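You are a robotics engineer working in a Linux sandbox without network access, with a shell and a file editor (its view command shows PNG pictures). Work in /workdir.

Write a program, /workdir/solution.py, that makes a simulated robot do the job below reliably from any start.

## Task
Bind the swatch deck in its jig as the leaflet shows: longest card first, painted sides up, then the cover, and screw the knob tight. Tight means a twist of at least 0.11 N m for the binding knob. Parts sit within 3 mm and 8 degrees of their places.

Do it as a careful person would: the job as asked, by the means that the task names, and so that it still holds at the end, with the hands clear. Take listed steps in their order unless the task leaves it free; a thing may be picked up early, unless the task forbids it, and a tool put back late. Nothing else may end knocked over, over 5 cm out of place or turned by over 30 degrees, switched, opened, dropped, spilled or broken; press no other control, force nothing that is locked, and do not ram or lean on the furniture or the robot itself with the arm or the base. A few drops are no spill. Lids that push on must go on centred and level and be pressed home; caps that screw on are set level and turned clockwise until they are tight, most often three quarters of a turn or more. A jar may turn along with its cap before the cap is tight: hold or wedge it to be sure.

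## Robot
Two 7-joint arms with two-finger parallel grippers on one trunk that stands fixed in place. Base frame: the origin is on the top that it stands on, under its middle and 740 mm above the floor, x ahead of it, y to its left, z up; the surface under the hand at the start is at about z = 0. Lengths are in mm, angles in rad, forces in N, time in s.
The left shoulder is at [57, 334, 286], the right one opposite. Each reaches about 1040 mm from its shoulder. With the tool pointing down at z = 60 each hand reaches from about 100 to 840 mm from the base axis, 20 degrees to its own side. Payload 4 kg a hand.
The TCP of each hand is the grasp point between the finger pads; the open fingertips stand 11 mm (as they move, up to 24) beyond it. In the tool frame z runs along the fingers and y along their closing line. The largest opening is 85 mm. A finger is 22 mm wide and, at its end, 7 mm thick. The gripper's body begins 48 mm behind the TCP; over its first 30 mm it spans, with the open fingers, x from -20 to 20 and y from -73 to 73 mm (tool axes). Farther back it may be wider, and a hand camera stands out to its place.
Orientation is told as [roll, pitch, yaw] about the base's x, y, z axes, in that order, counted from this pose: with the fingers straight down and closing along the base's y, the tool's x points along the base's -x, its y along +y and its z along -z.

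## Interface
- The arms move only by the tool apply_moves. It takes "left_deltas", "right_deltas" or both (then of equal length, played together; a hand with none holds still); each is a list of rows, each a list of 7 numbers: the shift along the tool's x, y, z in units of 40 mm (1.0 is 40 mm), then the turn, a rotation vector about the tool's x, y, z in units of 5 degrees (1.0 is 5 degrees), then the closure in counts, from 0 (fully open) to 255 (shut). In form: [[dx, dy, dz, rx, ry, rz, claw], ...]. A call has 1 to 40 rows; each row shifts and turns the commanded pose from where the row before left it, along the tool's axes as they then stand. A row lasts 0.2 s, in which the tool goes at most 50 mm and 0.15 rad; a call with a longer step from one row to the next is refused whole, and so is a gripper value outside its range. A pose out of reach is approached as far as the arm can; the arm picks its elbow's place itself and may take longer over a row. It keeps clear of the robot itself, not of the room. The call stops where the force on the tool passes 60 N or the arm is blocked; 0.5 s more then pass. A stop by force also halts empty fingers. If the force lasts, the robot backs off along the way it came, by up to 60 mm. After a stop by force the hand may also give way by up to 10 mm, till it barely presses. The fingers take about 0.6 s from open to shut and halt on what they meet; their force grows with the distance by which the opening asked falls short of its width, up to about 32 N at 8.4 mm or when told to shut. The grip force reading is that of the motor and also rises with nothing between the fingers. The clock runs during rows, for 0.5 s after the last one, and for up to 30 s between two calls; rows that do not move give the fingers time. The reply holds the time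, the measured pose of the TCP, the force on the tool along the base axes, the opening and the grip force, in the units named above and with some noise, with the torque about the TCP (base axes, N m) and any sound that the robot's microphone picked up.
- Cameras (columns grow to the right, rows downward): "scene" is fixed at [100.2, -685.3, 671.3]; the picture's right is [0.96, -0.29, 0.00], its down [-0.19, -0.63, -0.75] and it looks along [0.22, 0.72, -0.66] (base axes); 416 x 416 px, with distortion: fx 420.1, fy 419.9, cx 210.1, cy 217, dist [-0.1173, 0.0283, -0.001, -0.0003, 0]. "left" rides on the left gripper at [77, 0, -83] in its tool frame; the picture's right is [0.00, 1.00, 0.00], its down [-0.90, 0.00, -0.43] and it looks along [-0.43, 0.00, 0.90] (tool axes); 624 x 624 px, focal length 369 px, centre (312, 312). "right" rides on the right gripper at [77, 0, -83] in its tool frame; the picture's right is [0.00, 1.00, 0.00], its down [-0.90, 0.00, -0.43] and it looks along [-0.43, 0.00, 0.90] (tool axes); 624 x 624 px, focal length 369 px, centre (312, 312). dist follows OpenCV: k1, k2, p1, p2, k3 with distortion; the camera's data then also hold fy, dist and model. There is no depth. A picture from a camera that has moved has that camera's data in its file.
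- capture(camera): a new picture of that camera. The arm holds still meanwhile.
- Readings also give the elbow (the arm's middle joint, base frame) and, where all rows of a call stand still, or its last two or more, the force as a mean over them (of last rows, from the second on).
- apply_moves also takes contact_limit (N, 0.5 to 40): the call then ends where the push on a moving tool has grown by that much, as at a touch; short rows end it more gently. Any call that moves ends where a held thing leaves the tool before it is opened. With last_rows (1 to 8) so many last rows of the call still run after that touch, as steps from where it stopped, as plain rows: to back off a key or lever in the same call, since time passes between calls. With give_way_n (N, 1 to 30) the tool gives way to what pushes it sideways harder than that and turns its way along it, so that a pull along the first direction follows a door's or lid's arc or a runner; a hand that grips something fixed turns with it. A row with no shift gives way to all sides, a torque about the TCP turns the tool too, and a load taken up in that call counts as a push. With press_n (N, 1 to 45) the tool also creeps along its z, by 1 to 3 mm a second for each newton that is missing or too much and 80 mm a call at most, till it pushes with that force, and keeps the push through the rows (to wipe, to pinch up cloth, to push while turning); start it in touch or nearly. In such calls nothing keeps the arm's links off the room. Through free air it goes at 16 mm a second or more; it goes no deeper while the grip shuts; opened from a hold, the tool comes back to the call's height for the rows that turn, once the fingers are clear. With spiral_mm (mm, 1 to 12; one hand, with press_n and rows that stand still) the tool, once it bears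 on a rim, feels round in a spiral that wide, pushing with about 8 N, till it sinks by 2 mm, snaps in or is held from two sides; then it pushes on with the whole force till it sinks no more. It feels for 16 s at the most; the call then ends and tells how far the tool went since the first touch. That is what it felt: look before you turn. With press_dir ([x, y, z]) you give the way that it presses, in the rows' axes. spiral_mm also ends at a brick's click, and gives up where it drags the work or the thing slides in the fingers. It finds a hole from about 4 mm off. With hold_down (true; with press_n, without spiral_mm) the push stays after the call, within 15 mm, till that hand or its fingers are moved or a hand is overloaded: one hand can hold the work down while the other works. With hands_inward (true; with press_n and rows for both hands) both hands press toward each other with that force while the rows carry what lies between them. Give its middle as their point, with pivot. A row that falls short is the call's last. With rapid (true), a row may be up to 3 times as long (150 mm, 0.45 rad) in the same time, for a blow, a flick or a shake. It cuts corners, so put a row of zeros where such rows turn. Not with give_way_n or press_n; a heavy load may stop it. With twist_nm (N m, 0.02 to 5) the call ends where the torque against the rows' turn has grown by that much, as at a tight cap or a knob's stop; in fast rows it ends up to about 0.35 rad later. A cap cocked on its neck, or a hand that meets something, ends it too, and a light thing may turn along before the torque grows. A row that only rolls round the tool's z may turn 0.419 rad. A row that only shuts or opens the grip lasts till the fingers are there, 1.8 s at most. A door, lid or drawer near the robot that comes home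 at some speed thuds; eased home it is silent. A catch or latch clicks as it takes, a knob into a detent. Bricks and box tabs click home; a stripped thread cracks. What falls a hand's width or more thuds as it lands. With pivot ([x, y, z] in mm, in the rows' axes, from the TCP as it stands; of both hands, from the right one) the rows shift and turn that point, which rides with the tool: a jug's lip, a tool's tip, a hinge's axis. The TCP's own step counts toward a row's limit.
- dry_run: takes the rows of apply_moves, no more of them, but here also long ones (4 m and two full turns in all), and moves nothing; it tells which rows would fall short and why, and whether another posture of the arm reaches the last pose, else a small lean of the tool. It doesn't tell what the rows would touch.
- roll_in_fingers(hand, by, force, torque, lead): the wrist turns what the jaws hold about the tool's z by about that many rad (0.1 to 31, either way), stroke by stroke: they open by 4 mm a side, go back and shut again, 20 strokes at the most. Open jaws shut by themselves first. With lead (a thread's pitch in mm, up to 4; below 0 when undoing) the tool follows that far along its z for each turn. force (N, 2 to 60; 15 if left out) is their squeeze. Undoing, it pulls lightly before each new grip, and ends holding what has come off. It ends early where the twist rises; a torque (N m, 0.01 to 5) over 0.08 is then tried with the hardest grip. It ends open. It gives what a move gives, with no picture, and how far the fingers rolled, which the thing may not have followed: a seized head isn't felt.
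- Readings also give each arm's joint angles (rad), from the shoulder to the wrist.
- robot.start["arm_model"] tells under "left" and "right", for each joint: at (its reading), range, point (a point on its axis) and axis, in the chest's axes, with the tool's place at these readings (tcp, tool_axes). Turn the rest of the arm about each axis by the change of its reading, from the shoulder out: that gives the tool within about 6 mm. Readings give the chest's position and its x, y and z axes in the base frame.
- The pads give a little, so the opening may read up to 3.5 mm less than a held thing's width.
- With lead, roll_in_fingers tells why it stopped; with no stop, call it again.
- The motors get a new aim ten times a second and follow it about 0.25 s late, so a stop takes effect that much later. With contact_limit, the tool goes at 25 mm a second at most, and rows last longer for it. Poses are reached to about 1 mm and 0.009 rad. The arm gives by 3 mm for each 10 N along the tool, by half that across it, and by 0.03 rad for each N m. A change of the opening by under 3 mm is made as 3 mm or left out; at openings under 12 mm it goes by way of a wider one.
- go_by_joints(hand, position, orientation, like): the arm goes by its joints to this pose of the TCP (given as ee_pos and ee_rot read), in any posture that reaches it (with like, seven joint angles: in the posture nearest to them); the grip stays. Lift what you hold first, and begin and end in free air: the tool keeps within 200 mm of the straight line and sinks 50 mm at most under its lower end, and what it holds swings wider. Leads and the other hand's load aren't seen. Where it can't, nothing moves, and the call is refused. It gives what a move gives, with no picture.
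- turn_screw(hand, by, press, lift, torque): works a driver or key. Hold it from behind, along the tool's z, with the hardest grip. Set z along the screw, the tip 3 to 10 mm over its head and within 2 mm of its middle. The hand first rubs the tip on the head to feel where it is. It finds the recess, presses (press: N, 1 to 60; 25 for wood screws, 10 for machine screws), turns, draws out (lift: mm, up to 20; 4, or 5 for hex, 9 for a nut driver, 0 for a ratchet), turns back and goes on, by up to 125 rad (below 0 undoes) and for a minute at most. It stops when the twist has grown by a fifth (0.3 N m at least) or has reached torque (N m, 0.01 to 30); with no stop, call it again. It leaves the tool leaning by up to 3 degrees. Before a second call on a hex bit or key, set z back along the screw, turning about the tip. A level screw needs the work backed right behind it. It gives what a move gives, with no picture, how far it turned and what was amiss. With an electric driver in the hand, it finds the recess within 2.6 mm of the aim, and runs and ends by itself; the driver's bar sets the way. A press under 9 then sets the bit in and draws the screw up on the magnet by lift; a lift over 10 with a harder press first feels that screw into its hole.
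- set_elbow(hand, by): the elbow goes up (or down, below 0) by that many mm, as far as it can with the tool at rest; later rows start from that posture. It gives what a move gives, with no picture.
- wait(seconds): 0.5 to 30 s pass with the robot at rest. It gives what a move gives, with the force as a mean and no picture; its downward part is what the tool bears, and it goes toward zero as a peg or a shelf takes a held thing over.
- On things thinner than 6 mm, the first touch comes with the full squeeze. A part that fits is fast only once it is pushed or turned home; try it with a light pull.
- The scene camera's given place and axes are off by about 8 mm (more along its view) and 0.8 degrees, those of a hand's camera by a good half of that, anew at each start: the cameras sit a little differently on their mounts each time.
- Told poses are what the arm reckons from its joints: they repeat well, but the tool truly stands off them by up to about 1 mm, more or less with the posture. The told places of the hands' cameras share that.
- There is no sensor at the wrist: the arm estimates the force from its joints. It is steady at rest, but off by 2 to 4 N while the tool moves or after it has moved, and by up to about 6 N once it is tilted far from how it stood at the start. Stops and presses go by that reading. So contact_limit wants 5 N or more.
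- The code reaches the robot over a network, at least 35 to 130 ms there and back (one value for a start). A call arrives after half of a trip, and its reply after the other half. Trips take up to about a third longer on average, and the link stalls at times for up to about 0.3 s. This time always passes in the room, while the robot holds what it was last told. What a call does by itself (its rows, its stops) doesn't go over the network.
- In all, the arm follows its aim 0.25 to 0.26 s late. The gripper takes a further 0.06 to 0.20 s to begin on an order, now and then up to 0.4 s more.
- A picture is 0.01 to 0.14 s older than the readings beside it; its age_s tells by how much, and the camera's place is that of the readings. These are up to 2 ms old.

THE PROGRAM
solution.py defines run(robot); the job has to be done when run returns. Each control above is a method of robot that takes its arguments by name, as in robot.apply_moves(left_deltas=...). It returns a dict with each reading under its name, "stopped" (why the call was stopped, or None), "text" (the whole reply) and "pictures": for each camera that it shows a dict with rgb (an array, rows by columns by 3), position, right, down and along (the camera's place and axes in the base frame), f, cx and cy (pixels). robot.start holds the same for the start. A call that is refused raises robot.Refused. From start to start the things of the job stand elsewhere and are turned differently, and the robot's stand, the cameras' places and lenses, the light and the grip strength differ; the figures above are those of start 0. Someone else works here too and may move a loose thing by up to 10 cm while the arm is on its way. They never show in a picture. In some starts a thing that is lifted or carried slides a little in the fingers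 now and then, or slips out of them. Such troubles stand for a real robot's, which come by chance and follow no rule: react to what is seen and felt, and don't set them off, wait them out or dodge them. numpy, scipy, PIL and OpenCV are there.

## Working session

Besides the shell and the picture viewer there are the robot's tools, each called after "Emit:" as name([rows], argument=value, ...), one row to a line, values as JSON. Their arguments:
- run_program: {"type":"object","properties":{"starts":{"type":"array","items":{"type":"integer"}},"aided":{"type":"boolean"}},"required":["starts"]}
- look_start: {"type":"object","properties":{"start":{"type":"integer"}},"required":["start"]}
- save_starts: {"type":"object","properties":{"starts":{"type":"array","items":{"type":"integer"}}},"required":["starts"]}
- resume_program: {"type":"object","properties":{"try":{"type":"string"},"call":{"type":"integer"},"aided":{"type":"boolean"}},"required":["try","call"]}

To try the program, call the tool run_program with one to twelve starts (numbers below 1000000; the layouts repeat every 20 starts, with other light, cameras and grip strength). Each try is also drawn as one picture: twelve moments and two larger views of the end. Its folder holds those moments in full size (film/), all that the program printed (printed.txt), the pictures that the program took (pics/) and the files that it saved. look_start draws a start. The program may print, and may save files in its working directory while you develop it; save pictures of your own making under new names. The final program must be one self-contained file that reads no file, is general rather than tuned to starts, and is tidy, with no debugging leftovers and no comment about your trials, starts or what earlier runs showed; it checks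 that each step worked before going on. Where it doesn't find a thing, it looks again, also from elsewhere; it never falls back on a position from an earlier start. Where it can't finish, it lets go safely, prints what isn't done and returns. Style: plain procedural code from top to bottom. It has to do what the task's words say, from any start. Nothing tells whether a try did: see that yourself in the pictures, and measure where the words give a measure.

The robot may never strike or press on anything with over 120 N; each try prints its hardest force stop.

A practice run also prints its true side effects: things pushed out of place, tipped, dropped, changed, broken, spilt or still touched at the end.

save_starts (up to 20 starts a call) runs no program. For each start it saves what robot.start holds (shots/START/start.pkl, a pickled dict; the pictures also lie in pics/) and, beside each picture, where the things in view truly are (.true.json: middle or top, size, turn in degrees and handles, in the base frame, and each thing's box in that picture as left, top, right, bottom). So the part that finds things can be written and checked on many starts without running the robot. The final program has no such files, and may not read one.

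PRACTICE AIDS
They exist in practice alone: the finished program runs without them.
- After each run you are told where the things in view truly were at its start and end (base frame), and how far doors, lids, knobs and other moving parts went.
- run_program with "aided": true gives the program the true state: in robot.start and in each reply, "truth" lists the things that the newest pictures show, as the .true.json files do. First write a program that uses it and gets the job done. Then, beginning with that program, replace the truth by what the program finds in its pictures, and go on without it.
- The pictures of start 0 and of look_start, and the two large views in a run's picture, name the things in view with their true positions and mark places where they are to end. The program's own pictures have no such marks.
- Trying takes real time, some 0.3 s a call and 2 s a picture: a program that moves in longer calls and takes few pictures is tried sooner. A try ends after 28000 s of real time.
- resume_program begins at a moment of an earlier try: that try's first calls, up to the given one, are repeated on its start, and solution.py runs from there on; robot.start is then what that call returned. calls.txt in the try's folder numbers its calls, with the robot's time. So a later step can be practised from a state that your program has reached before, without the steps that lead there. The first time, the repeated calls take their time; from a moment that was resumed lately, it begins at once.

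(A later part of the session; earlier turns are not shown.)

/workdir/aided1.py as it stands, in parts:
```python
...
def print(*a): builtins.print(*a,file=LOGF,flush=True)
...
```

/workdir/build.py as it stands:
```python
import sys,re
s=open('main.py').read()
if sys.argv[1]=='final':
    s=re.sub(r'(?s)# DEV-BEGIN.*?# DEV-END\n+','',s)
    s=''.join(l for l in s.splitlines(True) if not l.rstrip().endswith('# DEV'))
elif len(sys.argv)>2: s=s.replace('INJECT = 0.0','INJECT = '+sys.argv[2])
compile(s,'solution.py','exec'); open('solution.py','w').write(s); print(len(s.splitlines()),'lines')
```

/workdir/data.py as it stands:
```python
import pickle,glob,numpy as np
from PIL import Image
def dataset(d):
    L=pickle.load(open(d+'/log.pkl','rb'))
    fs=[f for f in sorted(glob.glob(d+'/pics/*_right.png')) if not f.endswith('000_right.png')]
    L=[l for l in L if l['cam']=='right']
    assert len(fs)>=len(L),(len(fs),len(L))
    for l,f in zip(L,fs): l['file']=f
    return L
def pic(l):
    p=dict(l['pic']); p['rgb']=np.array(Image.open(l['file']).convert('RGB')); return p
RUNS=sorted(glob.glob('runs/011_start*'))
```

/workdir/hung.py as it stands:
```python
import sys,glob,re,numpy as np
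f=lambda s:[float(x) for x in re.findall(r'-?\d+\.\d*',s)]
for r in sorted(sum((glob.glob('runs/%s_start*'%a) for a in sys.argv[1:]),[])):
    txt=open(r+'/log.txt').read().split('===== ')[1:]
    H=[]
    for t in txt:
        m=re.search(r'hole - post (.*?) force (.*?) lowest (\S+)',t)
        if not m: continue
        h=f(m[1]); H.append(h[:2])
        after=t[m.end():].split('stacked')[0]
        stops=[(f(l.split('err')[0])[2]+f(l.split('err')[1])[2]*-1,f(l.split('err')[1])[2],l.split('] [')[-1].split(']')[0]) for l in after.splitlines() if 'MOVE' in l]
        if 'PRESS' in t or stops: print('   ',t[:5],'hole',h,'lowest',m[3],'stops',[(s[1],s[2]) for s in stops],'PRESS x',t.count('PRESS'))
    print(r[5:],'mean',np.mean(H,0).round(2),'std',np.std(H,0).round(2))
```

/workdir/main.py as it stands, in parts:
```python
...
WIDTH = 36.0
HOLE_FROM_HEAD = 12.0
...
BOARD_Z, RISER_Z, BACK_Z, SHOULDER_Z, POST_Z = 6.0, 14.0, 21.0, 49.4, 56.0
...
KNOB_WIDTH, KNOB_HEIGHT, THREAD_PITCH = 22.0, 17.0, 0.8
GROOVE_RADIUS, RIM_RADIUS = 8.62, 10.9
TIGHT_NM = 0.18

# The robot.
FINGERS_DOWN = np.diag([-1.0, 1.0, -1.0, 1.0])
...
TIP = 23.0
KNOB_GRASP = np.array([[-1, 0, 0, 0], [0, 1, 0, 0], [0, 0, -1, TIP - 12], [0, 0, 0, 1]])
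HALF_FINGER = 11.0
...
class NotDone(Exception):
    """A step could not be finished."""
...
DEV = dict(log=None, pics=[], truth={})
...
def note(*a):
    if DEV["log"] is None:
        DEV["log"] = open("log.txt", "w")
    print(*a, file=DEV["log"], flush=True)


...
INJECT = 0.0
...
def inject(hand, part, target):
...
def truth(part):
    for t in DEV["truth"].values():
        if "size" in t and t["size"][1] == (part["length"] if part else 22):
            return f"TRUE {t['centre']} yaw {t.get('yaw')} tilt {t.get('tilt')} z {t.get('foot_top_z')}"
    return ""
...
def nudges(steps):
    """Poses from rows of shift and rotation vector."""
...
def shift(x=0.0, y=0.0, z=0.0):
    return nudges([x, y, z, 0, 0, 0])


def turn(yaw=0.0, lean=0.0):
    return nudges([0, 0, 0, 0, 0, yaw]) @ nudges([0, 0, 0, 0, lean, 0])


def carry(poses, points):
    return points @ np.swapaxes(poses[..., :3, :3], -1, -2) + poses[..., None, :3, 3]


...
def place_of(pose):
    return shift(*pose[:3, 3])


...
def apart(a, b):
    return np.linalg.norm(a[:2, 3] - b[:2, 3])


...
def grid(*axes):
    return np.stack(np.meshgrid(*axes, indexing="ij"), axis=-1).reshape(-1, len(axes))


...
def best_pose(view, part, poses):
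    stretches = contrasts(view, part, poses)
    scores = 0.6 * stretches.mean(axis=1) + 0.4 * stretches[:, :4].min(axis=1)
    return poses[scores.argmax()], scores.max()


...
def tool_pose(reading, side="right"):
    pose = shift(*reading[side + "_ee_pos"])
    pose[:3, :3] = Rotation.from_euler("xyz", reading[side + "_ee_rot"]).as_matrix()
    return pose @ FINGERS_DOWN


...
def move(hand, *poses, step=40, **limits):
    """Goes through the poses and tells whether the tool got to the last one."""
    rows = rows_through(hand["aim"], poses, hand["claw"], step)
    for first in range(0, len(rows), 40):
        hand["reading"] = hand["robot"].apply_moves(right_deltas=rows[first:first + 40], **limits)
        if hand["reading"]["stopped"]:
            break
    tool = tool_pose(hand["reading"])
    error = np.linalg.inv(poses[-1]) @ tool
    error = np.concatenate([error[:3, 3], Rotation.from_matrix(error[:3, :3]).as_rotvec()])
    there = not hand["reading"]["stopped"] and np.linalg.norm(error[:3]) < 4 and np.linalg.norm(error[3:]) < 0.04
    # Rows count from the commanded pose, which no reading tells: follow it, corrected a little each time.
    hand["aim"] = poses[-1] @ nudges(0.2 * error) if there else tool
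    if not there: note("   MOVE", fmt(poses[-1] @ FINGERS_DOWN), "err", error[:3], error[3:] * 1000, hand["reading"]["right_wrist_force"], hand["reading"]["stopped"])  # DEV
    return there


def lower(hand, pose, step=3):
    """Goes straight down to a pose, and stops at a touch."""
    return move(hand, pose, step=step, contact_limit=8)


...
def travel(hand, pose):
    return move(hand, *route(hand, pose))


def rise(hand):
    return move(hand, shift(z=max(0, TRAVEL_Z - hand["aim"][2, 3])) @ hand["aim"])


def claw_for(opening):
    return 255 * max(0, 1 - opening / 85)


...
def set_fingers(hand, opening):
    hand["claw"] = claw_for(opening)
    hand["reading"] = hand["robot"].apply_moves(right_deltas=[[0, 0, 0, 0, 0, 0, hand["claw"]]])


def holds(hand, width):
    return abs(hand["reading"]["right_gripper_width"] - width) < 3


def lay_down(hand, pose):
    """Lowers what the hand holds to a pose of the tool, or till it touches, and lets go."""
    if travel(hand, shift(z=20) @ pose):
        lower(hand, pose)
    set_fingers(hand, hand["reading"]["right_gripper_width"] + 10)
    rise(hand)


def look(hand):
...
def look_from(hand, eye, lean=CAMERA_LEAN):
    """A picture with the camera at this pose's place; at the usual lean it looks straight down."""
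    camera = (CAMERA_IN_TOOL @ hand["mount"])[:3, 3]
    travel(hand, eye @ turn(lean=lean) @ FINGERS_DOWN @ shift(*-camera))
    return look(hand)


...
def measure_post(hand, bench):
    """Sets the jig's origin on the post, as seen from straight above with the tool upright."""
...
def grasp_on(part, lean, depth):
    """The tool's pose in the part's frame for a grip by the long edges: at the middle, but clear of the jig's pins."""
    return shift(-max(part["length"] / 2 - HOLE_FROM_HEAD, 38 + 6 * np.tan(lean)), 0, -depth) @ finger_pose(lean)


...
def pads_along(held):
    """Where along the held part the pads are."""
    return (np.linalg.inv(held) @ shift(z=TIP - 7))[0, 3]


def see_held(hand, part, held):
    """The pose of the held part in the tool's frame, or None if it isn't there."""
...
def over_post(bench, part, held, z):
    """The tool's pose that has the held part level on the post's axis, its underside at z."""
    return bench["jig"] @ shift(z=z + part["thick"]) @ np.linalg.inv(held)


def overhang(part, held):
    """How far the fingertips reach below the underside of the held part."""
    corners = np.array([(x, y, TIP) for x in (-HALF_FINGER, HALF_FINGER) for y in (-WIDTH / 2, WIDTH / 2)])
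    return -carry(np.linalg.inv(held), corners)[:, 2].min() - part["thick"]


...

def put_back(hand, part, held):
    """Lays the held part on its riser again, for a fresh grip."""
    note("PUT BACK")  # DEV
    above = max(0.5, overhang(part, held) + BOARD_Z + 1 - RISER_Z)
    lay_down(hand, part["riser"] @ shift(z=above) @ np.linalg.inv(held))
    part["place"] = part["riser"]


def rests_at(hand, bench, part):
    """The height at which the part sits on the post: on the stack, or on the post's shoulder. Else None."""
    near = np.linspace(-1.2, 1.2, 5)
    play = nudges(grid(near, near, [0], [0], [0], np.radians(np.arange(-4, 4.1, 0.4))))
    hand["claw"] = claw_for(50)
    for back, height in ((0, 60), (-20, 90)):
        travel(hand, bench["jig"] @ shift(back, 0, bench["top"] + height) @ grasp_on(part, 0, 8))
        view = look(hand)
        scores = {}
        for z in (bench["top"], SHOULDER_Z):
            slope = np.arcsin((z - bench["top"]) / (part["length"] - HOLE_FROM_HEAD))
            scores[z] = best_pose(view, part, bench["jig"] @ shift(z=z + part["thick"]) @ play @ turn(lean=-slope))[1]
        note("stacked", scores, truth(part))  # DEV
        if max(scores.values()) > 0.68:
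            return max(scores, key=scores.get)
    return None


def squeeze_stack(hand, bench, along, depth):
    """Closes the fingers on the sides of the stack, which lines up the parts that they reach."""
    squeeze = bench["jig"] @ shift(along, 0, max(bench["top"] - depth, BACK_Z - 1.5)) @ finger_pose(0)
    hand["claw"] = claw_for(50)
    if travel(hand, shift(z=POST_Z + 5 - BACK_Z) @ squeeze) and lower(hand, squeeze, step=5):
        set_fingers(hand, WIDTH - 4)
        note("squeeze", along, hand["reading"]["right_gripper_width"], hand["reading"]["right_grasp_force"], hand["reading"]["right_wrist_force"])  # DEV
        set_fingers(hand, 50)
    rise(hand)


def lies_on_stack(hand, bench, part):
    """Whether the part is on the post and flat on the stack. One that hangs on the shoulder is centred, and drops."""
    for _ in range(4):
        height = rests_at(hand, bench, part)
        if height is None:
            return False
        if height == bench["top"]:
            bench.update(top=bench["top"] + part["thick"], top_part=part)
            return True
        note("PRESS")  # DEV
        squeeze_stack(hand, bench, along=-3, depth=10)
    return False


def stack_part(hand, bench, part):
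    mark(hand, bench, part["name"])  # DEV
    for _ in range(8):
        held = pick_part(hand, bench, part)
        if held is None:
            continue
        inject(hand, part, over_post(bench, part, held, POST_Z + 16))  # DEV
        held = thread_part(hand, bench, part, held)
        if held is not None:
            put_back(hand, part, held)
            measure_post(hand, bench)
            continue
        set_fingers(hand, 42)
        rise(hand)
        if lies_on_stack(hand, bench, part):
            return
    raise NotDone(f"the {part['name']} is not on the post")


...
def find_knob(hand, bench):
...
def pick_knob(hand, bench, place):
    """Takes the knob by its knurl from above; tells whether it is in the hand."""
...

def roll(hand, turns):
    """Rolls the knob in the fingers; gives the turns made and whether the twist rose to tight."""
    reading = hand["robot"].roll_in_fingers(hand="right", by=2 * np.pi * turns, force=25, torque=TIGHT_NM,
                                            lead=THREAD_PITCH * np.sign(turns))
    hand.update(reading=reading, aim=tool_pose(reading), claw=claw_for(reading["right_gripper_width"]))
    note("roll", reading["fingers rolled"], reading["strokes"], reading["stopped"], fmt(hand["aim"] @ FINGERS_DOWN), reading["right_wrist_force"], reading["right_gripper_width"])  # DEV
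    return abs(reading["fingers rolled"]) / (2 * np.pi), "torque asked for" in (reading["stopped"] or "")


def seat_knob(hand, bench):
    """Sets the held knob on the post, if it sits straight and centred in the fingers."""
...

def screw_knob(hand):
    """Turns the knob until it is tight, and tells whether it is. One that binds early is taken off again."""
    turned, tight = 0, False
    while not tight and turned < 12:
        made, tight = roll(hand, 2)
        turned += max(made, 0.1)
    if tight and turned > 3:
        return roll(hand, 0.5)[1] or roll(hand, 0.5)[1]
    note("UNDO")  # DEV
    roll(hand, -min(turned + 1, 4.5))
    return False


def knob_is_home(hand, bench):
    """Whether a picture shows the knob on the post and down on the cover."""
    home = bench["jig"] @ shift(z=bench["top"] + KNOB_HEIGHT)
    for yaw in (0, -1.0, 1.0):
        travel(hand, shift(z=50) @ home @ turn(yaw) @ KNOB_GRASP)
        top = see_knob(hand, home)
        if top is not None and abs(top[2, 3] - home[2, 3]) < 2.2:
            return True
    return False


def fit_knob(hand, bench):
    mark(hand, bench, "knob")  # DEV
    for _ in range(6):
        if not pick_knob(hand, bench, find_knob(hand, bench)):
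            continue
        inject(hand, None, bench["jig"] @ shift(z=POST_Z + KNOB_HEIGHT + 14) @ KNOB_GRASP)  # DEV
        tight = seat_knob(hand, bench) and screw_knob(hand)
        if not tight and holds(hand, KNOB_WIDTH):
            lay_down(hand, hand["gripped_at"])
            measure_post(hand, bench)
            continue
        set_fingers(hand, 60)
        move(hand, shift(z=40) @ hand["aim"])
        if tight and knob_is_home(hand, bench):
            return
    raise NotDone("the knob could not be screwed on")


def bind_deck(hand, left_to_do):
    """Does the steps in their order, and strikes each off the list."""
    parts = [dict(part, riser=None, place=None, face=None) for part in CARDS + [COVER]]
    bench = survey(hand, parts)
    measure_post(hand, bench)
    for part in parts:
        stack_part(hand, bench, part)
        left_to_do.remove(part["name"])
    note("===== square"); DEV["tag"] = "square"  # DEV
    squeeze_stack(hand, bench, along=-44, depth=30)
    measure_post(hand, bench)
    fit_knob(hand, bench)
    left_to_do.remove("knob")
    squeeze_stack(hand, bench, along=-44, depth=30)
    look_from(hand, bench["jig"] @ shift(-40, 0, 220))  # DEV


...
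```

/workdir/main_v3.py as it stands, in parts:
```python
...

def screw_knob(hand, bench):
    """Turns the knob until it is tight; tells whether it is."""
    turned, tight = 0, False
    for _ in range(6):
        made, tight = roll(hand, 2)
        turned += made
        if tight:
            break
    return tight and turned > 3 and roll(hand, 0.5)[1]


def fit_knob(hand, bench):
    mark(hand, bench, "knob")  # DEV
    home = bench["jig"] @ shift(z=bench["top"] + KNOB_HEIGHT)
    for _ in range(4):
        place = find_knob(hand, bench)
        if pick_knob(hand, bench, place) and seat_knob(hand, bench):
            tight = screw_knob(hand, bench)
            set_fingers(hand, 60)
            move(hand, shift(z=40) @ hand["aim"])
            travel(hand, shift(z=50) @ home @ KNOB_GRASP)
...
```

```bash
cd /workdir
python3 - <<'E'
s=open('main.py').read()
def rep(a,b):
    global s
    assert s.count(a)==1,(s.count(a),a)
    s=s.replace(a,b)
def between(a,b,new):
    global s
    i=s.index(a); j=s.index(b,i); s=s[:i]+new+s[j:]
rep('''        if hand["reading"]["stopped"]:
            break
    tool = tool_pose(hand["reading"])
''','''        if hand["reading"]["stopped"]:
            break
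    if not hand["reading"]["stopped"] and np.linalg.norm(hand["reading"]["right_ee_pos"] - poses[-1][:3, 3]) > 2:
        hand["reading"] = hand["robot"].wait(seconds=0.5)
        note("settle", np.linalg.norm(hand["reading"]["right_ee_pos"] - poses[-1][:3, 3]).round(1))  # DEV
    tool = tool_pose(hand["reading"])
''')
between('def overhang(','def put_back(','''def headroom(part, held):
    """How far over a surface the held part's underside must stay, for the fingertips to keep clear of it."""
    corners = np.array([(x, y, TIP) for x in (-HALF_FINGER, HALF_FINGER) for y in (-WIDTH / 2, WIDTH / 2)])
    return max(0.3 - carry(np.linalg.inv(held), corners)[:, 2].min() - part["thick"], 1)


def pass_shoulder(hand, bench, part, held):
    """Centres the held part on the post's thread, and takes it down the shank if the fingers have room."""
    for _ in range(5):
        off = bench["jig"][:2, 3] - (tool_pose(hand["reading"]) @ held)[:2, 3]
        note("off", off)  # DEV
        if np.linalg.norm(off) < 0.35:
            break
        # The arm ignores steps under a millimetre, so each correction goes by way of a small lift.
        corrected = shift(*0.6 * off) @ hand["aim"]
        move(hand, shift(z=2) @ corrected, corrected)
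    lowest = bench["top"] + headroom(part, held)
    if lowest < SHOULDER_Z - 4:
        for _ in range(2):
            if lower(hand, shift(z=lowest + part["thick"] - (hand["aim"] @ held)[2, 3]) @ hand["aim"], step=4):
                break


def thread_part(hand, bench, part, held):
    """Lowers the held part over the post and lets it go. If it stays in the hand, gives its pose there."""
    for _ in range(3):
        travel(hand, over_post(bench, part, held, POST_Z + 16))
        seen = see_held(hand, part, held)
        if seen is None:
            return held if holds(hand, WIDTH) else None
        held = seen
        if not -0.15 < np.arcsin(held[0, 2]) < 0.55 or pads_along(held) > -35:
            return held
        if not move(hand, over_post(bench, part, held, POST_Z + 12), over_post(bench, part, held, POST_Z + 4)):
            continue
        lower(hand, over_post(bench, part, held, max(POST_Z - 5, bench["top"] + headroom(part, held))), step=2)
        seen = see_held(hand, part, held)
        if seen is None:
            return held if holds(hand, WIDTH) else None
        held = seen
        hole = tool_pose(hand["reading"]) @ held
        note("hole - post", (np.linalg.inv(bench["jig"]) @ hole)[:3, 3], "force", hand["reading"]["right_wrist_force"], "lowest %.1f" % (bench["top"] + headroom(part, held)))  # DEV
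        if hole[2, 3] - part["thick"] < POST_Z - 1.5 and apart(hole, bench["jig"]) < 2:
            pass_shoulder(hand, bench, part, held)
            set_fingers(hand, 42)
            return None
        note("MISS")  # DEV
    return held


''')
rep("above = max(0.5, overhang(part, held) + BOARD_Z + 1 - RISER_Z)","above = max(0.5, headroom(part, held) + BOARD_Z + 1 - RISER_Z)")
rep('''    for _ in range(4):
        height = rests_at(hand, bench, part)
        if height is None:
            return False
        if height == bench["top"]:
            bench.update(top=bench["top"] + part["thick"], top_part=part)
            return True
        note("PRESS")  # DEV
        squeeze_stack(hand, bench, along=-3, depth=10)
    return False
''','''    height = rests_at(hand, bench, part)
    for _ in range(3):
        if height == SHOULDER_Z:
            note("PRESS")  # DEV
            squeeze_stack(hand, bench, along=-3, depth=10)
            height = rests_at(hand, bench, part)
    return height == bench["top"]
''')
rep('''        if lies_on_stack(hand, bench, part):
            return
''','''        if lies_on_stack(hand, bench, part):
            bench.update(top=bench["top"] + part["thick"], top_part=part)
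            return
''')
open('main.py','w').write(s)
E
cat > st.py <<'E'
import sys,glob,re,numpy as np
f=lambda s:[float(x) for x in re.findall(r'-?\d+\.\d*',s)]
S=[];K=[];P=[];Hs=[];Ly=[]
for r in sorted(sum((glob.glob('runs/%s_start*'%a) for a in sys.argv[1:]),[])):
    tag=''
    for l in open(r+'/log.txt'):
        if l.startswith('====='): tag=l[6:11]
        elif l.startswith('stacked'):
            v=f(l.split('TRUE')[0].replace('float32','').replace('float64','')); S.append((v[1],v[3],tag,r[5:]))
        elif l.startswith('disc'): K.append((f(l.split('share')[1])[:2],f(l)[2],r[5:]))
        elif l.startswith('post'): P.append((f(l.split(' r ')[1])[:2],r[5:]))
        elif l.startswith('held'): Hs.append((f(l.split('score')[1])[:2],f(l)[0],tag,r[5:]))
        elif l.startswith('lying'): Ly.append((f(l.split('score')[1])[:2],tag,r[5:]))
print('stack lowest best',[(round(max(s[:2]),2),)+s[2:] for s in sorted(S,key=lambda s:max(s[:2]))[:5]])
print('stack least margin',[(round(s[0],2),round(s[1],2))+s[2:] for s in sorted(S,key=lambda s:abs(s[0]-s[1]))[:6]])
print('knob lowest',sorted(K)[:6])
print('post lowest share',sorted(P,key=lambda p:p[0][1])[:4],'r',min(p[0][0] for p in P),max(p[0][0] for p in P))
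print('held lowest score',sorted(Hs)[:4]); print('held lowest share',sorted(Hs,key=lambda h:h[0][1])[:4])
print('lying lowest',sorted(Ly)[:3],sorted(Ly,key=lambda h:h[0][1])[:3])
E
python3 st.py 041 030
```

```text
stack lowest best [(0.2, '130 m', '030_start37'), (0.2, '130 m', '030_start37'), (0.8, 'cover', '030_start44'), (0.81, '106 m', '041_start59'), (0.82, 'cover', '041_start55')]
stack least margin [(0.95, 0.95, 'cover', '041_start63'), (0.2, 0.13, '130 m', '030_start37'), (0.2, 0.13, '130 m', '030_start37'), (0.86, 0.72, '106 m', '041_start53'), (0.93, 0.75, 'cover', '041_start56'), (0.95, 0.77, 'cover', '041_start62')]
knob lowest [([0.54, 0.003], 72.02, '030_start41'), ([0.6, 0.004], 87.45, '030_start41'), ([0.68, 0.002], 70.02, '041_start60'), ([0.68, 0.002], 86.44, '041_start59'), ([0.7, 0.004], 86.6, '041_start52'), ([0.72, 0.001], 86.96, '030_start38')]
post lowest share [([2.35, 0.75], '030_start41'), ([2.62, 0.77], '041_start55'), ([2.56, 0.79], '041_start56'), ([2.8, 0.81], '041_start52')] r 2.35 2.8
held lowest score [([0.37, 0.54], 0.2, '146 m', '030_start42'), ([0.39, 0.85], 0.2, '154 m', '030_start36'), ([0.7, 0.62], 0.2, '90 mm', '030_start36'), ([0.72, 0.63], 0.2, '146 m', '041_start62')]
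held lowest share [([0.37, 0.54], 0.2, '146 m', '030_start42'), ([0.79, 0.6], 0.2, 'cover', '030_start43'), ([0.82, 0.6], 376.76, 'cover', '030_start43'), ([0.81, 0.6], 376.7, 'cover', '030_start43')]
lying lowest [([0.93, 0.79], 'cover', '041_start52'), ([0.93, 0.79], 'cover', '041_start55'), ([0.94, 0.79], 'cover', '041_start56')] [([0.95, 0.78], 'cover', '030_start42'), ([0.95, 0.78], 'cover', '030_start44'), ([0.95, 0.78], 'cover', '030_start47')]
```

```bash
cd /workdir && grep -A28 "===== cover" runs/041_start63/log.txt | grep -v "^  pic\|^lying\|^grasp" | cut -c1-170; grep -h -A30 "===== cover" runs/041*/log.txt runs/030*/log.txt | grep stacked | python3 -c "
import sys,re
for l in sys.stdin:
    v=re.findall(r'\((\d\.\d\d)',l); print(v,end=' ')"; python3 - <<'E'
from data import *
import re
out=[]
for r in ('041_start63','041_start56'):
    L=dataset('runs/'+r); c=[l for l in L if l['tag']=='cover']; out.append(c[-1]['file'])
from PIL import Image
im=Image.new('RGB',(1248,700))
for i,f in enumerate(out): im.paste(Image.open(f).crop((156,130,468,480)).resize((624,700),Image.LANCZOS),(624*i,0))
im.save('m.png')
E
```

```text
===== cover t 350.8
grip 36.0 32.9 short by 0.1
held 0.2 [ 375.17 -105.23   74.58] rpy [ 1.56 -0.36 -0.41] change [-0.37  0.55 -0.19] rpy [ 1.57 -0.38 -0.51] score 0.81 share 0.78 
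held 0.2 [ 374.97 -106.3    54.83] rpy [0.65 0.21 0.21] change [-0.16  0.05 -0.14] rpy [0.58 0.12 0.15] score 0.93 share 0.81 
hole - post [-0.27 -0.57 54.83] force [-0.9, -0.5, -1.1] lowest 51.3
stacked {47.0: np.float32(0.95401275), 49.4: np.float32(0.948148)} 
===== square
squeeze -44 36.0 19.4 [-0.6, -0.1, -1.5]
post [ 375.58 -105.29   55.  ] r 2.61 share 0.90 eye [ 374.92 -105.36  156.02]
===== knob t 382.4
disc [ 434.31 -126.41   22.7 ] rpy [ 0. -0.  0.] share 0.99 marks 0.006 
disc [ 434.1  -126.78   23.11] rpy [ 0.   -0.    0.02] share 0.97 marks 0.008 
knob grasp [ 434.1  -126.78   34.11] rpy [0. 0. 0.] clearance 6.980275799863527
grip 21.6
disc [ 376.28 -104.88   86.68] rpy [ 0.55 -0.32  0.  ] share 0.84 marks 0.004 
knob held [ 0.68  0.64 -0.52] rpy [ 0.66 -0.32  0.  ]
   MOVE [ 375.24 -105.3    77.52] rpy [0.   0.   0.03] err [ 0.04 -0.7  -5.48] [4.   0.   0.57] [-1.3, 0.5, 0.7] stopped in row 8 (right hand): the force on the tool chan
seat -1.5179168407794492 True
roll 12.566 5 None [ 374.1 -106.4   81.1] rpy [  0.     0.29 179.79] [-1.1, 0.6, 0.2] 32.0
['0.86', '0.43'] ['0.94', '0.54'] ['0.93', '0.65'] ['0.82', '0.51'] ['0.93', '0.75'] ['0.94', '0.54'] ['0.95', '0.55'] ['0.91', '0.47'] ['0.92', '0.52'] ['0.94', '0.61'] ['0.94', '0.76'] ['0.95', '0.94'] ['0.96', '0.76'] ['0.95', '0.33'] ['0.92', '0.49'] ['0.94', '0.46'] ['0.94', '0.50'] ['0.92', '0.50'] ['0.94', '0.65'] ['0.92', '0.68'] ['0.79', '0.54'] ['0.95', '0.68'] ['0.93', '0.74'] 
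```

View /workdir/m.png

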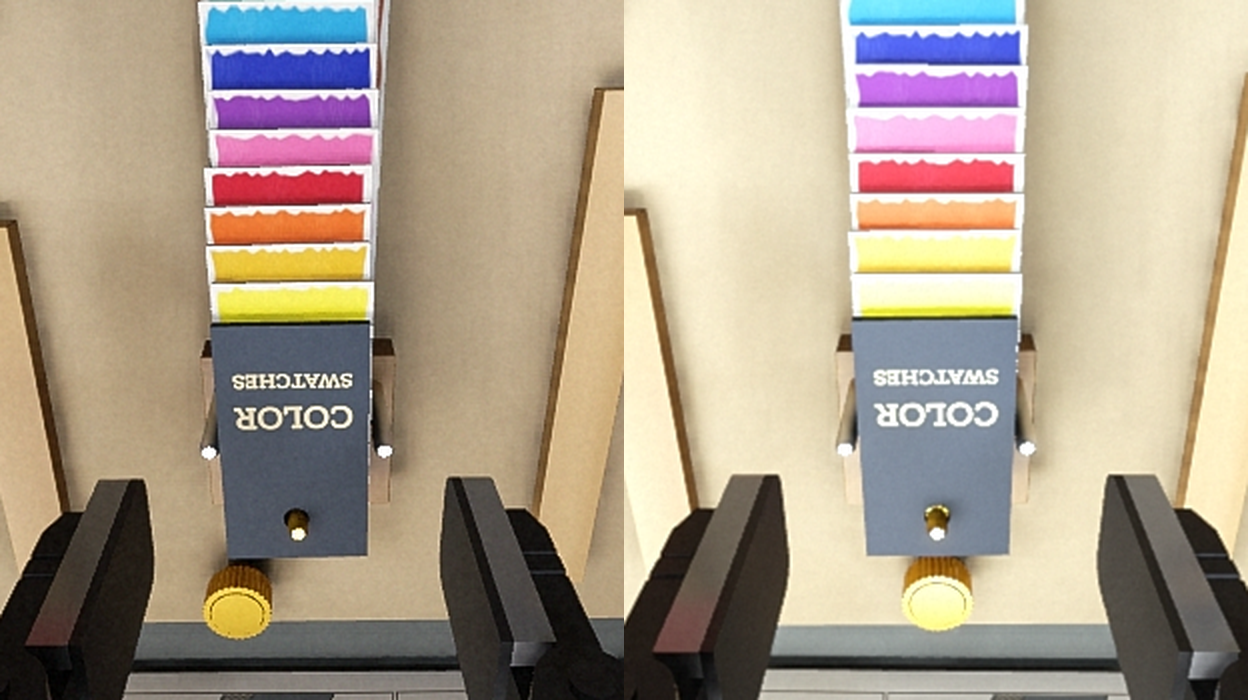

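```bash
cd /workdir && python3 - <<'E'
s=open('main.py').read()
def rep(a,b):
    global s
    assert s.count(a)==1,(s.count(a),a)
    s=s.replace(a,b)
def between(a,b,new):
    global s
    i=s.index(a); j=s.index(b,i); s=s[:i]+new+s[j:]
between('def rests_at(','def squeeze_stack(','''def rests_at(hand, bench, part):
    """The height at which the part sits on the post: on the stack, or on the post's shoulder. Else None."""
    near = np.linspace(-1.2, 1.2, 5)
    play = nudges(grid(near, near, [0], [0], [0], np.radians(np.arange(-4, 4.1, 0.4))))
    slope = np.arcsin((SHOULDER_Z - bench["top"]) / (part["length"] - HOLE_FROM_HEAD))
    lying = bench["jig"] @ shift(z=bench["top"] + part["thick"]) @ play
    hanging = bench["jig"] @ shift(z=SHOULDER_Z + part["thick"]) @ play @ turn(lean=-slope)
    hand["claw"] = claw_for(50)
    for back, height in ((0, 60), (-20, 90)):
        travel(hand, bench["jig"] @ shift(back, 0, bench["top"] + height) @ grasp_on(part, 0, 8))
        view = look(hand)
        lies, hangs = (best_pose(view, part, poses)[1] for poses in (lying, hanging))
        note("stacked", "%.1f %.2f %.1f %.2f" % (bench["top"], lies, SHOULDER_Z, hangs), truth(part))  # DEV
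        if max(lies, hangs) > 0.68:
            return bench["top"] if lies > hangs + 0.07 else SHOULDER_Z
    return None


''')
rep('''            lay_down(hand, hand["gripped_at"])
            measure_post(hand, bench)
''','''            lay_down(hand, hand["gripped_at"])
            squeeze_stack(hand, bench, along=-3, depth=10)
            measure_post(hand, bench)
''')
open('main.py','w').write(s)
E
cp main.py main_v7.py; python3 build.py dev
grep -h "^roll\|^seat" runs/041*/log.txt runs/030*/log.txt | awk '/^seat/{printf "\n%.1f ", $2} /^roll/{printf "%s ", $2}'
```

```text
1070 lines

-2.0 12.566 12.566 8.308 0.035 
-2.1 12.566 12.566 7.959 0.035 
-0.8 12.566 12.566 8.133 0.035 
-1.4 12.566 12.566 8.133 0.035 
-1.6 12.566 12.566 8.412 0.035 
-1.5 12.566 12.566 7.802 0.035 
-1.9 12.566 12.566 7.871 0.035 
-0.9 12.566 12.566 8.133 0.035 
-1.4 12.566 12.566 7.976 0.157 
-1.4 12.566 12.566 7.959 0.035 
-0.7 12.566 12.566 8.063 0.035 
-1.5 12.566 12.566 8.325 0.035 
-1.7 12.566 12.566 8.465 0.035 
-1.8 12.566 12.566 7.959 0.035 
-1.7 12.566 12.566 8.151 0.035 
-1.3 12.566 12.566 8.308 0.035 
-1.0 12.566 12.566 7.959 0.035 
-1.5 12.566 12.566 7.959 0.035 
-1.4 12.566 12.566 8.238 0.035 
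-1.3 12.566 12.566 8.308 0.035 
-1.2 12.566 12.566 7.784 0.035 
-1.3 12.566 12.566 8.308 0.035 
-1.5 12.566 12.566 8.552 0.035 
```

```bash
cd /workdir && cat > snip.py <<'E'
global screw_knob
hand["gripped_at"]=None
real=screw_knob; n=[0]
def fake(hand):
    n[0]+=1
    if n[0]>1: return real(hand)
    turned,tight=roll(hand,2); note("UNDO"); roll(hand,-min(turned+1,4.5)); return False
screw_knob=fake
try: fit_knob(hand,bench); print("ok")
except NotDone as e: print(e)
look_from(hand,bench["jig"]@shift(-20,0,350),lean=.35)
E
python3 mktest.py 041_start55 "knob" snip.py
```

```text
call ['341']
```

Emit:
resume_program(try="041_start55", call=341, aided=true)

```text
start 55: the program ran to its end; ended at 483 s after 40 calls; force stops 1, the hardest at 60 N; side effects: none; picture: runs/043_start55/film.png
truly, at the start (base frame, mm): umber swatch card middle [354.0, 27.0, 15.0], turned -90.0 degrees; sienna swatch card middle [254.0, -207.0, 15.0], turned -90.0 degrees; sap swatch card middle [362.0, -339.0, 15.0], turned -90.0 degrees; leaf swatch card middle [366.0, 159.0, 15.0], turned -90.0 degrees; viridian swatch card middle [370.0, -141.0, 15.0], turned -90.0 degrees; cerulean swatch card middle [374.0, -273.0, 15.0], turned -90.0 degrees; ultramarine swatch card middle [234.0, 93.0, 15.0], turned -90.0 degrees; violet swatch card middle [382.0, 93.0, 15.0], turned -90.0 degrees; rose swatch card middle [226.0, -273.0, 15.0], turned -90.0 degrees; alizarin swatch card middle [222.0, -141.0, 15.0], turned -90.0 degrees; burnt orange swatch card middle [218.0, 159.0, 15.0], turned -90.0 degrees; gold swatch card middle [214.0, -339.0, 15.0], turned -90.0 degrees; lemon swatch card middle [402.0, -207.0, 15.0], turned -90.0 degrees; deck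 cover middle [207.0, 27.0, 16.0], turned -90.0 degrees; binding knob middle [414.0, -45.0, 15.0], turned -164.0 degrees; swatch leaflet middle [576.0, -60.0, 133.0], turned -92.0 degrees
truly, at the end (base frame, mm): umber swatch card middle [336.0, -61.0, 26.0], turned -77.0 degrees; sienna swatch card middle [340.0, -60.0, 28.0], turned -77.0 degrees; sap swatch card middle [344.0, -59.0, 30.0], turned -77.0 degrees; leaf swatch card middle [348.0, -59.0, 32.0], turned -77.0 degrees; viridian swatch card middle [352.0, -58.0, 34.0], turned -77.0 degrees; cerulean swatch card middle [356.0, -57.0, 36.0], turned -77.0 degrees; ultramarine swatch card middle [360.0, -56.0, 38.0], turned -77.0 degrees; violet swatch card middle [363.0, -55.0, 40.0], turned -77.0 degrees; rose swatch card middle [367.0, -54.0, 42.0], turned -77.0 degrees; alizarin swatch card middle [371.0, -53.0, 44.0], turned -77.0 degrees; burnt orange swatch card middle [374.0, -53.0, 46.0], turned -77.0 degrees; gold swatch card middle [378.0, -52.0, 48.0], turned -77.0 degrees; lemon swatch card middle [383.0, -51.0, 50.0], turned -77.0 degrees; deck cover middle [387.0, -50.0, 52.0], turned -77.0 degrees; binding knob middle [406.0, -45.0, 67.0], turned -129.0 degrees; deck back middle [331.0, -63.0, 40.0], turned -77.0 degrees
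the post was not found
```

```bash
cd /workdir && grep -v "^  pic" runs/043*/log.txt | cut -c1-200
```

```text
===== knob t 363.2
disc [413.6  -45.79  22.13] rpy [-0. -0. -0.] share 0.99 marks 0.004 TRUE [414.0, -45.0, 15.0] yaw -164.0 tilt 0 z [6.0, 23.0]
disc [412.95 -45.89  24.17] rpy [-0.   -0.   -0.01] share 0.78 marks 0.003 TRUE [414.0, -45.0, 15.0] yaw -164.0 tilt 0 z [6.0, 23.0]
knob grasp [412.95 -45.89  35.17] rpy [0. 0. 0.] clearance 7.243829313512947
grip 21.1
disc [375.2  -58.15  85.85] rpy [-1.24 -0.07 -0.01] share 0.77 marks 0.006 TRUE [376.0, -57.0, 78.0] yaw -165.0 tilt 1 z [69.0, 86.0]
knob held [ 0.2  -0.5  -1.25] rpy [-1.01 -0.07 -0.01]
   MOVE [374.53 -58.2   78.25] rpy [ 0.    0.   -0.14] err [ 0.43  0.4  -5.65] [ 2.   -0.   -2.45] [0.5, -0.9, 2.1] stopped in row 8 (right hand): the force on the tool changed by as much as was asked
seat -1.3540975676180835 True
roll 12.566 5 None [374.8 -59.   82.3] rpy [ -0.23  -0.52 179.68] [0.7, 0.3, 0.9] 32.1
UNDO
roll -7.679 3 it has come off its thread and is still held [375.9 -57.6  90.8] rpy [ 0.11 -0.11 79.98] [1.1, -0.1, -0.5] 21.1
   MOVE [412.88 -45.89  55.22] rpy [-0.05  0.    0.  ] err [ -2.12   1.17 -21.68] [ 0.2 -1.   5. ] [-1.2, 0.3, 3.4] stopped in row 13 (right hand): the force on the tool passed its limit at 60 N (the 
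   MOVE [371.63 -58.19  63.  ] rpy [ 0.    0.   -0.14] err [ -0.57   0.19 -10.4 ] [0.   0.   1.55] [0.5, -1.7, 3.1] stopped in row 8 (right hand): the force on the tool changed by as much as was asked
post [374.59 -58.59  55.  ] r 2.74 share 0.31 eye [373.47 -59.18 154.9 ]
post [373.68 -58.43  55.  ] r 3.60 share 0.23 eye [373.17 -58.88 154.79]
post [374.96 -56.86  55.  ] r 3.56 share 0.31 eye [373.97 -58.78 175.29]
post [373.75 -56.45  55.  ] r 4.10 share 0.33 eye [373.77 -59.08 145.69]
```

```bash
cd /workdir
python3 - <<'E'
s=open('main.py').read()
def rep(a,b):
    global s
    assert s.count(a)==1,(s.count(a),a)
    s=s.replace(a,b)
def between(a,b,new):
    global s
    i=s.index(a); j=s.index(b,i); s=s[:i]+new+s[j:]
between('def roll(','    hand.update(reading=reading, aim=tool_pose(reading), claw=claw_for(reading["right','''def roll(hand, turns):
    """Rolls the knob in the fingers; gives the turns made and whether the twist rose to tight.

    Undoing goes without a lead, since the pull that comes with one would lift the whole deck."""
    lead = dict(lead=THREAD_PITCH) if turns > 0 else {}
    reading = hand["robot"].roll_in_fingers(hand="right", by=2 * np.pi * turns, force=25, torque=TIGHT_NM, **lead)
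''')
between('def screw_knob(','def knob_is_home(','''def screw_knob(hand, bench):
    """Turns the seated knob until it is tight after the thread's full length, and tells whether it is."""
    turned = 0
    for _ in range(10):
        made, tight = roll(hand, 2)
        turned += made
        if tight and turned > LEAST_TURNS:
            return roll(hand, 0.5)[1] or roll(hand, 0.5)[1]
        if tight:
            # It binds early: ease it off, and centre the parts under it.
            note("UNDO")  # DEV
            turned -= roll(hand, -1)[0]
            grip = place_of(hand["aim"]) @ FINGERS_DOWN
            squeeze_stack(hand, bench, along=-3, depth=10)
            hand["claw"] = claw_for(34)
            travel(hand, grip)
    return False


''')
between('''        tight = seat_knob(hand, bench) and screw_knob(hand)''','''    raise NotDone("the knob could not''','''        if not seat_knob(hand, bench):
            if holds(hand, KNOB_WIDTH):
                lay_down(hand, hand["gripped_at"])
            measure_post(hand, bench)
            continue
        tight = screw_knob(hand, bench)
        squeeze_stack(hand, bench, along=-44, depth=30)
        if tight and knob_is_home(hand, bench):
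            return
''')
rep('''    left_to_do.remove("knob")
    squeeze_stack(hand, bench, along=-44, depth=30)
''','''    left_to_do.remove("knob")
''')
rep("TIGHT_NM = 0.18\n","TIGHT_NM, LEAST_TURNS = 0.18, 4\n")
open('main.py','w').write(s)
E
cat > snip.py <<'E'
global roll
hand["gripped_at"]=None
real=roll; n=[0]
def fake(hand,turns):
    n[0]+=1
    made,tight=real(hand,turns)
    return made,(tight or n[0]==1)
roll=fake
try: fit_knob(hand,bench); print("ok")
except NotDone as e: print(e)
look_from(hand,bench["jig"]@shift(-20,0,350),lean=.35)
E
python3 mktest.py 041_start55 "knob" snip.py
```

```text
call ['341']
```

Emit:
resume_program(try="041_start55", call=341, aided=true)

```text
start 55: the program ran to its end; ended at 616 s after 40 calls; force stops 0; side effects: none; picture: runs/044_start55/film.png
truly, at the start (base frame, mm): umber swatch card middle [354.0, 27.0, 15.0], turned -90.0 degrees; sienna swatch card middle [254.0, -207.0, 15.0], turned -90.0 degrees; sap swatch card middle [362.0, -339.0, 15.0], turned -90.0 degrees; leaf swatch card middle [366.0, 159.0, 15.0], turned -90.0 degrees; viridian swatch card middle [370.0, -141.0, 15.0], turned -90.0 degrees; cerulean swatch card middle [374.0, -273.0, 15.0], turned -90.0 degrees; ultramarine swatch card middle [234.0, 93.0, 15.0], turned -90.0 degrees; violet swatch card middle [382.0, 93.0, 15.0], turned -90.0 degrees; rose swatch card middle [226.0, -273.0, 15.0], turned -90.0 degrees; alizarin swatch card middle [222.0, -141.0, 15.0], turned -90.0 degrees; burnt orange swatch card middle [218.0, 159.0, 15.0], turned -90.0 degrees; gold swatch card middle [214.0, -339.0, 15.0], turned -90.0 degrees; lemon swatch card middle [402.0, -207.0, 15.0], turned -90.0 degrees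; deck cover middle [207.0, 27.0, 16.0], turned -90.0 degrees; binding knob middle [414.0, -45.0, 15.0], turned -164.0 degrees; swatch leaflet middle [576.0, -60.0, 133.0], turned -92.0 degrees
truly, at the end (base frame, mm): umber swatch card middle [302.0, -58.0, 23.0], turned -90.0 degrees; sienna swatch card middle [307.0, -58.0, 25.0], turned -90.0 degrees; sap swatch card middle [311.0, -58.0, 27.0], turned -90.0 degrees; leaf swatch card middle [315.0, -58.0, 29.0], turned -90.0 degrees; viridian swatch card middle [318.0, -58.0, 31.0], turned -90.0 degrees; cerulean swatch card middle [323.0, -58.0, 33.0], turned -90.0 degrees; ultramarine swatch card middle [327.0, -58.0, 35.0], turned -90.0 degrees; violet swatch card middle [331.0, -58.0, 37.0], turned -90.0 degrees; rose swatch card middle [335.0, -58.0, 39.0], turned -90.0 degrees; alizarin swatch card middle [338.0, -58.0, 41.0], turned -90.0 degrees; burnt orange swatch card middle [342.0, -58.0, 43.0], turned -90.0 degrees; gold swatch card middle [346.0, -58.0, 45.0], turned -90.0 degrees; lemon swatch card middle [350.0, -58.0, 47.0], turned -90.0 degrees; deck cover middle [355.0, -58.0, 49.0], turned -90.0 degrees; binding knob middle [375.0, -57.0, 59.0], turned 49.0 degrees; swatch leaflet middle [576.0, -60.0, 133.0], turned -92.0 degrees
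ok
```

```bash
cd /workdir && grep -v "^  pic" runs/044*/log.txt | cut -c1-200
```

```text
===== knob t 363.2
disc [413.6  -45.78  22.14] rpy [0. 0. 0.] share 0.99 marks 0.004 TRUE [414.0, -45.0, 15.0] yaw -164.0 tilt 0 z [6.0, 23.0]
disc [413.25 -45.84  23.91] rpy [0.   0.   0.04] share 0.77 marks 0.003 TRUE [414.0, -45.0, 15.0] yaw -164.0 tilt 0 z [6.0, 23.0]
knob grasp [413.25 -45.84  34.91] rpy [0. 0. 0.] clearance 7.540427997795518
grip 21.1
disc [375.43 -58.64  85.91] rpy [0.22 0.26 0.  ] share 0.74 marks 0.006 TRUE [376.0, -58.0, 78.0] yaw -164.0 tilt 0 z [69.0, 86.0]
knob held [ 0.56 -0.16 -0.88] rpy [0.11 0.14 0.  ]
   MOVE [374.35 -58.2   77.88] rpy [ 0.    0.   -0.14] err [ 0.15 -0.   -5.62] [-2.    0.   -2.45] [0.8, 0.1, 2.2] stopped in row 8 (right hand): the force on the tool changed by as much as was asked;
seat -1.38408661964246 True
roll 12.566 5 None [374.7 -58.5  82.4] rpy [  0.29  -0.11 179.22] [0.3, -0.1, -0.8] 32.1
UNDO
roll -6.283 3 None [375.  -57.5  83. ] rpy [-0.23 -0.29 -0.74] [-0.6, -0.4, 0.9] 32.1
squeeze -3 36.4 24.8 [-0.2, -0.2, 1.0]
roll 12.566 5 None [375.3 -58.1  80.8] rpy [ -0.29  -0.29 179.79] [0.4, -0.9, 1.9] 32.1
roll 12.566 5 None [376.2 -58.4  81. ] rpy [ 0.69 -0.23 -0.46] [1.3, -0.1, 0.0] 32.1
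roll 2.094 3 the twist at the wrist rose to the torque asked for [375.3 -57.6  80.5] rpy [ -0.4   -1.09 103.88] [-0.5, 0.4, 0.7] 32.1
roll 0.035 2 the twist at the wrist rose to the torque asked for [375.  -57.6  80.4] rpy [-0.11 -1.38 92.19] [0.1, 0.6, 0.5] 32.1
squeeze -44 36.0 24.8 [0.0, 0.6, 1.1]
disc [374.35 -57.77  67.98] rpy [-0.   -0.   -0.01] share 0.78 marks 0.003 TRUE [375.0, -57.0, 59.0] yaw 49.0 tilt 0 z [50.0, 67.0]
```

```bash
cd /workdir && cp main.py main_v8.py && cat > snip.py <<'E'
global INJECT
hand["gripped_at"]=None
for k in range(8):
    DEV["dropped"]=set(); INJECT=1
    try: place=find_knob(hand,bench)
    except NotDone as e: print(e, truth(None)); break
    t0=truth(None)
    ok=pick_knob(hand,bench,place); print(k,ok,t0)
    if not ok: continue
    inject(hand, None, bench["jig"] @ shift(z=POST_Z + KNOB_HEIGHT + 14) @ KNOB_GRASP)
    print("   dropped at",hand["aim"][:3,3]); rise(hand)
look_from(hand,bench["jig"]@shift(-20,0,350),lean=.35)
E
python3 mktest.py 041_start55 "knob" snip.py
```

```text
call ['341']
```

Emit:
resume_program(try="041_start55", call=341, aided=true)

```text
start 55: the program ran to its end; ended at 427 s after 46 calls; force stops 0; side effects: none; picture: runs/045_start55/film.png
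truly, at the start (base frame, mm): umber swatch card middle [354.0, 27.0, 15.0], turned -90.0 degrees; sienna swatch card middle [254.0, -207.0, 15.0], turned -90.0 degrees; sap swatch card middle [362.0, -339.0, 15.0], turned -90.0 degrees; leaf swatch card middle [366.0, 159.0, 15.0], turned -90.0 degrees; viridian swatch card middle [370.0, -141.0, 15.0], turned -90.0 degrees; cerulean swatch card middle [374.0, -273.0, 15.0], turned -90.0 degrees; ultramarine swatch card middle [234.0, 93.0, 15.0], turned -90.0 degrees; violet swatch card middle [382.0, 93.0, 15.0], turned -90.0 degrees; rose swatch card middle [226.0, -273.0, 15.0], turned -90.0 degrees; alizarin swatch card middle [222.0, -141.0, 15.0], turned -90.0 degrees; burnt orange swatch card middle [218.0, 159.0, 15.0], turned -90.0 degrees; gold swatch card middle [214.0, -339.0, 15.0], turned -90.0 degrees; lemon swatch card middle [402.0, -207.0, 15.0], turned -90.0 degrees; deck cover middle [207.0, 27.0, 16.0], turned -90.0 degrees; binding knob middle [414.0, -45.0, 15.0], turned -164.0 degrees; swatch leaflet middle [576.0, -60.0, 133.0], turned -92.0 degrees
truly, at the end (base frame, mm): umber swatch card middle [302.0, -57.0, 23.0], turned -90.0 degrees; sienna swatch card middle [306.0, -57.0, 25.0], turned -90.0 degrees; sap swatch card middle [310.0, -57.0, 27.0], turned -90.0 degrees; leaf swatch card middle [314.0, -57.0, 29.0], turned -90.0 degrees; viridian swatch card middle [318.0, -57.0, 31.0], turned -90.0 degrees; cerulean swatch card middle [322.0, -57.0, 32.0], turned -90.0 degrees; ultramarine swatch card middle [326.0, -57.0, 34.0], turned -90.0 degrees; violet swatch card middle [330.0, -57.0, 36.0], turned -90.0 degrees; rose swatch card middle [335.0, -57.0, 38.0], turned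 -90.0 degrees; alizarin swatch card middle [338.0, -57.0, 40.0], turned -90.0 degrees; burnt orange swatch card middle [342.0, -57.0, 42.0], turned -90.0 degrees; gold swatch card middle [346.0, -57.0, 44.0], turned -90.0 degrees; lemon swatch card middle [350.0, -57.0, 46.0], turned -90.0 degrees; deck cover middle [355.0, -57.0, 48.0], turned -90.0 degrees; binding knob middle [408.0, -56.0, 15.0], turned 163.0 degrees; swatch leaflet middle [576.0, -60.0, 133.0], turned -92.0 degrees
0 True TRUE [414.0, -45.0, 15.0] yaw -164.0 tilt 0 z [6.0, 23.0]
   dropped at [394.2 -52.6  95.9]
the knob was not found TRUE [408.0, -56.0, 15.0] yaw 163.0 tilt 180 z [6.0, 23.0]
```

Emit:
resume_program(try="041_start55", call=341, aided=true)

```text
start 55: the program ran to its end; ended at 427 s after 46 calls; force stops 0; side effects: none; picture: runs/046_start55/film.png
truly, at the start (base frame, mm): umber swatch card middle [354.0, 27.0, 15.0], turned -90.0 degrees; sienna swatch card middle [254.0, -207.0, 15.0], turned -90.0 degrees; sap swatch card middle [362.0, -339.0, 15.0], turned -90.0 degrees; leaf swatch card middle [366.0, 159.0, 15.0], turned -90.0 degrees; viridian swatch card middle [370.0, -141.0, 15.0], turned -90.0 degrees; cerulean swatch card middle [374.0, -273.0, 15.0], turned -90.0 degrees; ultramarine swatch card middle [234.0, 93.0, 15.0], turned -90.0 degrees; violet swatch card middle [382.0, 93.0, 15.0], turned -90.0 degrees; rose swatch card middle [226.0, -273.0, 15.0], turned -90.0 degrees; alizarin swatch card middle [222.0, -141.0, 15.0], turned -90.0 degrees; burnt orange swatch card middle [218.0, 159.0, 15.0], turned -90.0 degrees; gold swatch card middle [214.0, -339.0, 15.0], turned -90.0 degrees; lemon swatch card middle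 [402.0, -207.0, 15.0], turned -90.0 degrees; deck cover middle [207.0, 27.0, 16.0], turned -90.0 degrees; binding knob middle [414.0, -45.0, 15.0], turned -164.0 degrees; swatch leaflet middle [576.0, -60.0, 133.0], turned -92.0 degrees
truly, at the end (base frame, mm): umber swatch card middle [302.0, -57.0, 23.0], turned -90.0 degrees; sienna swatch card middle [306.0, -57.0, 25.0], turned -90.0 degrees; sap swatch card middle [310.0, -57.0, 27.0], turned -90.0 degrees; leaf swatch card middle [314.0, -57.0, 29.0], turned -90.0 degrees; viridian swatch card middle [318.0, -57.0, 31.0], turned -90.0 degrees; cerulean swatch card middle [322.0, -57.0, 32.0], turned -90.0 degrees; ultramarine swatch card middle [326.0, -57.0, 34.0], turned -90.0 degrees; violet swatch card middle [330.0, -57.0, 36.0], turned -90.0 degrees; rose swatch card middle [335.0, -57.0, 38.0], turned -90.0 degrees; alizarin swatch card middle [337.0, -57.0, 40.0], turned -90.0 degrees; burnt orange swatch card middle [342.0, -57.0, 42.0], turned -90.0 degrees; gold swatch card middle [346.0, -57.0, 44.0], turned -90.0 degrees; lemon swatch card middle [350.0, -57.0, 46.0], turned -90.0 degrees; deck cover middle [355.0, -57.0, 48.0], turned -90.0 degrees; binding knob middle [377.0, -46.0, 58.0], turned -168.0 degrees; swatch leaflet middle [576.0, -60.0, 133.0], turned -92.0 degrees
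0 True TRUE [414.0, -45.0, 15.0] yaw -164.0 tilt 0 z [6.0, 23.0]
   dropped at [374.9 -58.2  97.9]
the knob was not found TRUE [377.0, -46.0, 58.0] yaw -168.0 tilt 0 z [50.0, 67.0]
```

```bash
cd /workdir; ls runs/041_start55 runs/041_start55/pics | head -20; grep -h "knob held" runs/0[13]*/log.txt runs/041*/log.txt | awk -F'[][]' '{split($2,a," "); printf "%.1f ", a[3]}'; echo; for r in runs/030* runs/041*; do echo -n "${r#runs/} "; grep -h "knob grasp" $r/log.txt | awk -F'[][]' '{split($2,a," "); printf "(%.0f,%.0f) ", a[1],a[2]}'; done
```

```text
runs/041_start55:
calls.txt
film
film.png
log.pkl
log.txt
pics
printed.txt
solution.py
states.pkl

runs/041_start55/pics:
000_left.json
000_left.png
000_right.json
000_right.png
000_scene.json
000_scene.png
006_right.json
006_right.png
-0.0 -0.2 -0.5 -0.8 -0.9 0.4 -0.4 0.2 1.4 0.1 -0.2 0.1 -0.4 0.1 0.8 -0.7 -2.2 -0.4 -0.1 0.0 -0.0 -0.2 -0.2 -0.6 -1.8 0.2 0.4 -0.7 -1.5 -0.1 -0.7 -0.5 
030_start36 (428,-108) 030_start37 (372,54) 030_start38 (419,-77) 030_start39 (414,-85) 030_start40 (490,24) 030_start41 (345,84) 030_start42 (429,45) 030_start43 (434,-128) 030_start44 (465,52) 030_start45 030_start46 (422,-136) 030_start47 (478,-6) 041_start52 (468,-101) 041_start53 (444,39) 041_start54 (418,-26) 041_start55 (413,-46) 041_start56 (428,-106) 041_start57 (372,53) 041_start58 (420,-76) 041_start59 (416,-84) 041_start60 (489,25) 041_start61 (347,84) 041_start62 (429,44) 041_start63 (434,-127) 
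```

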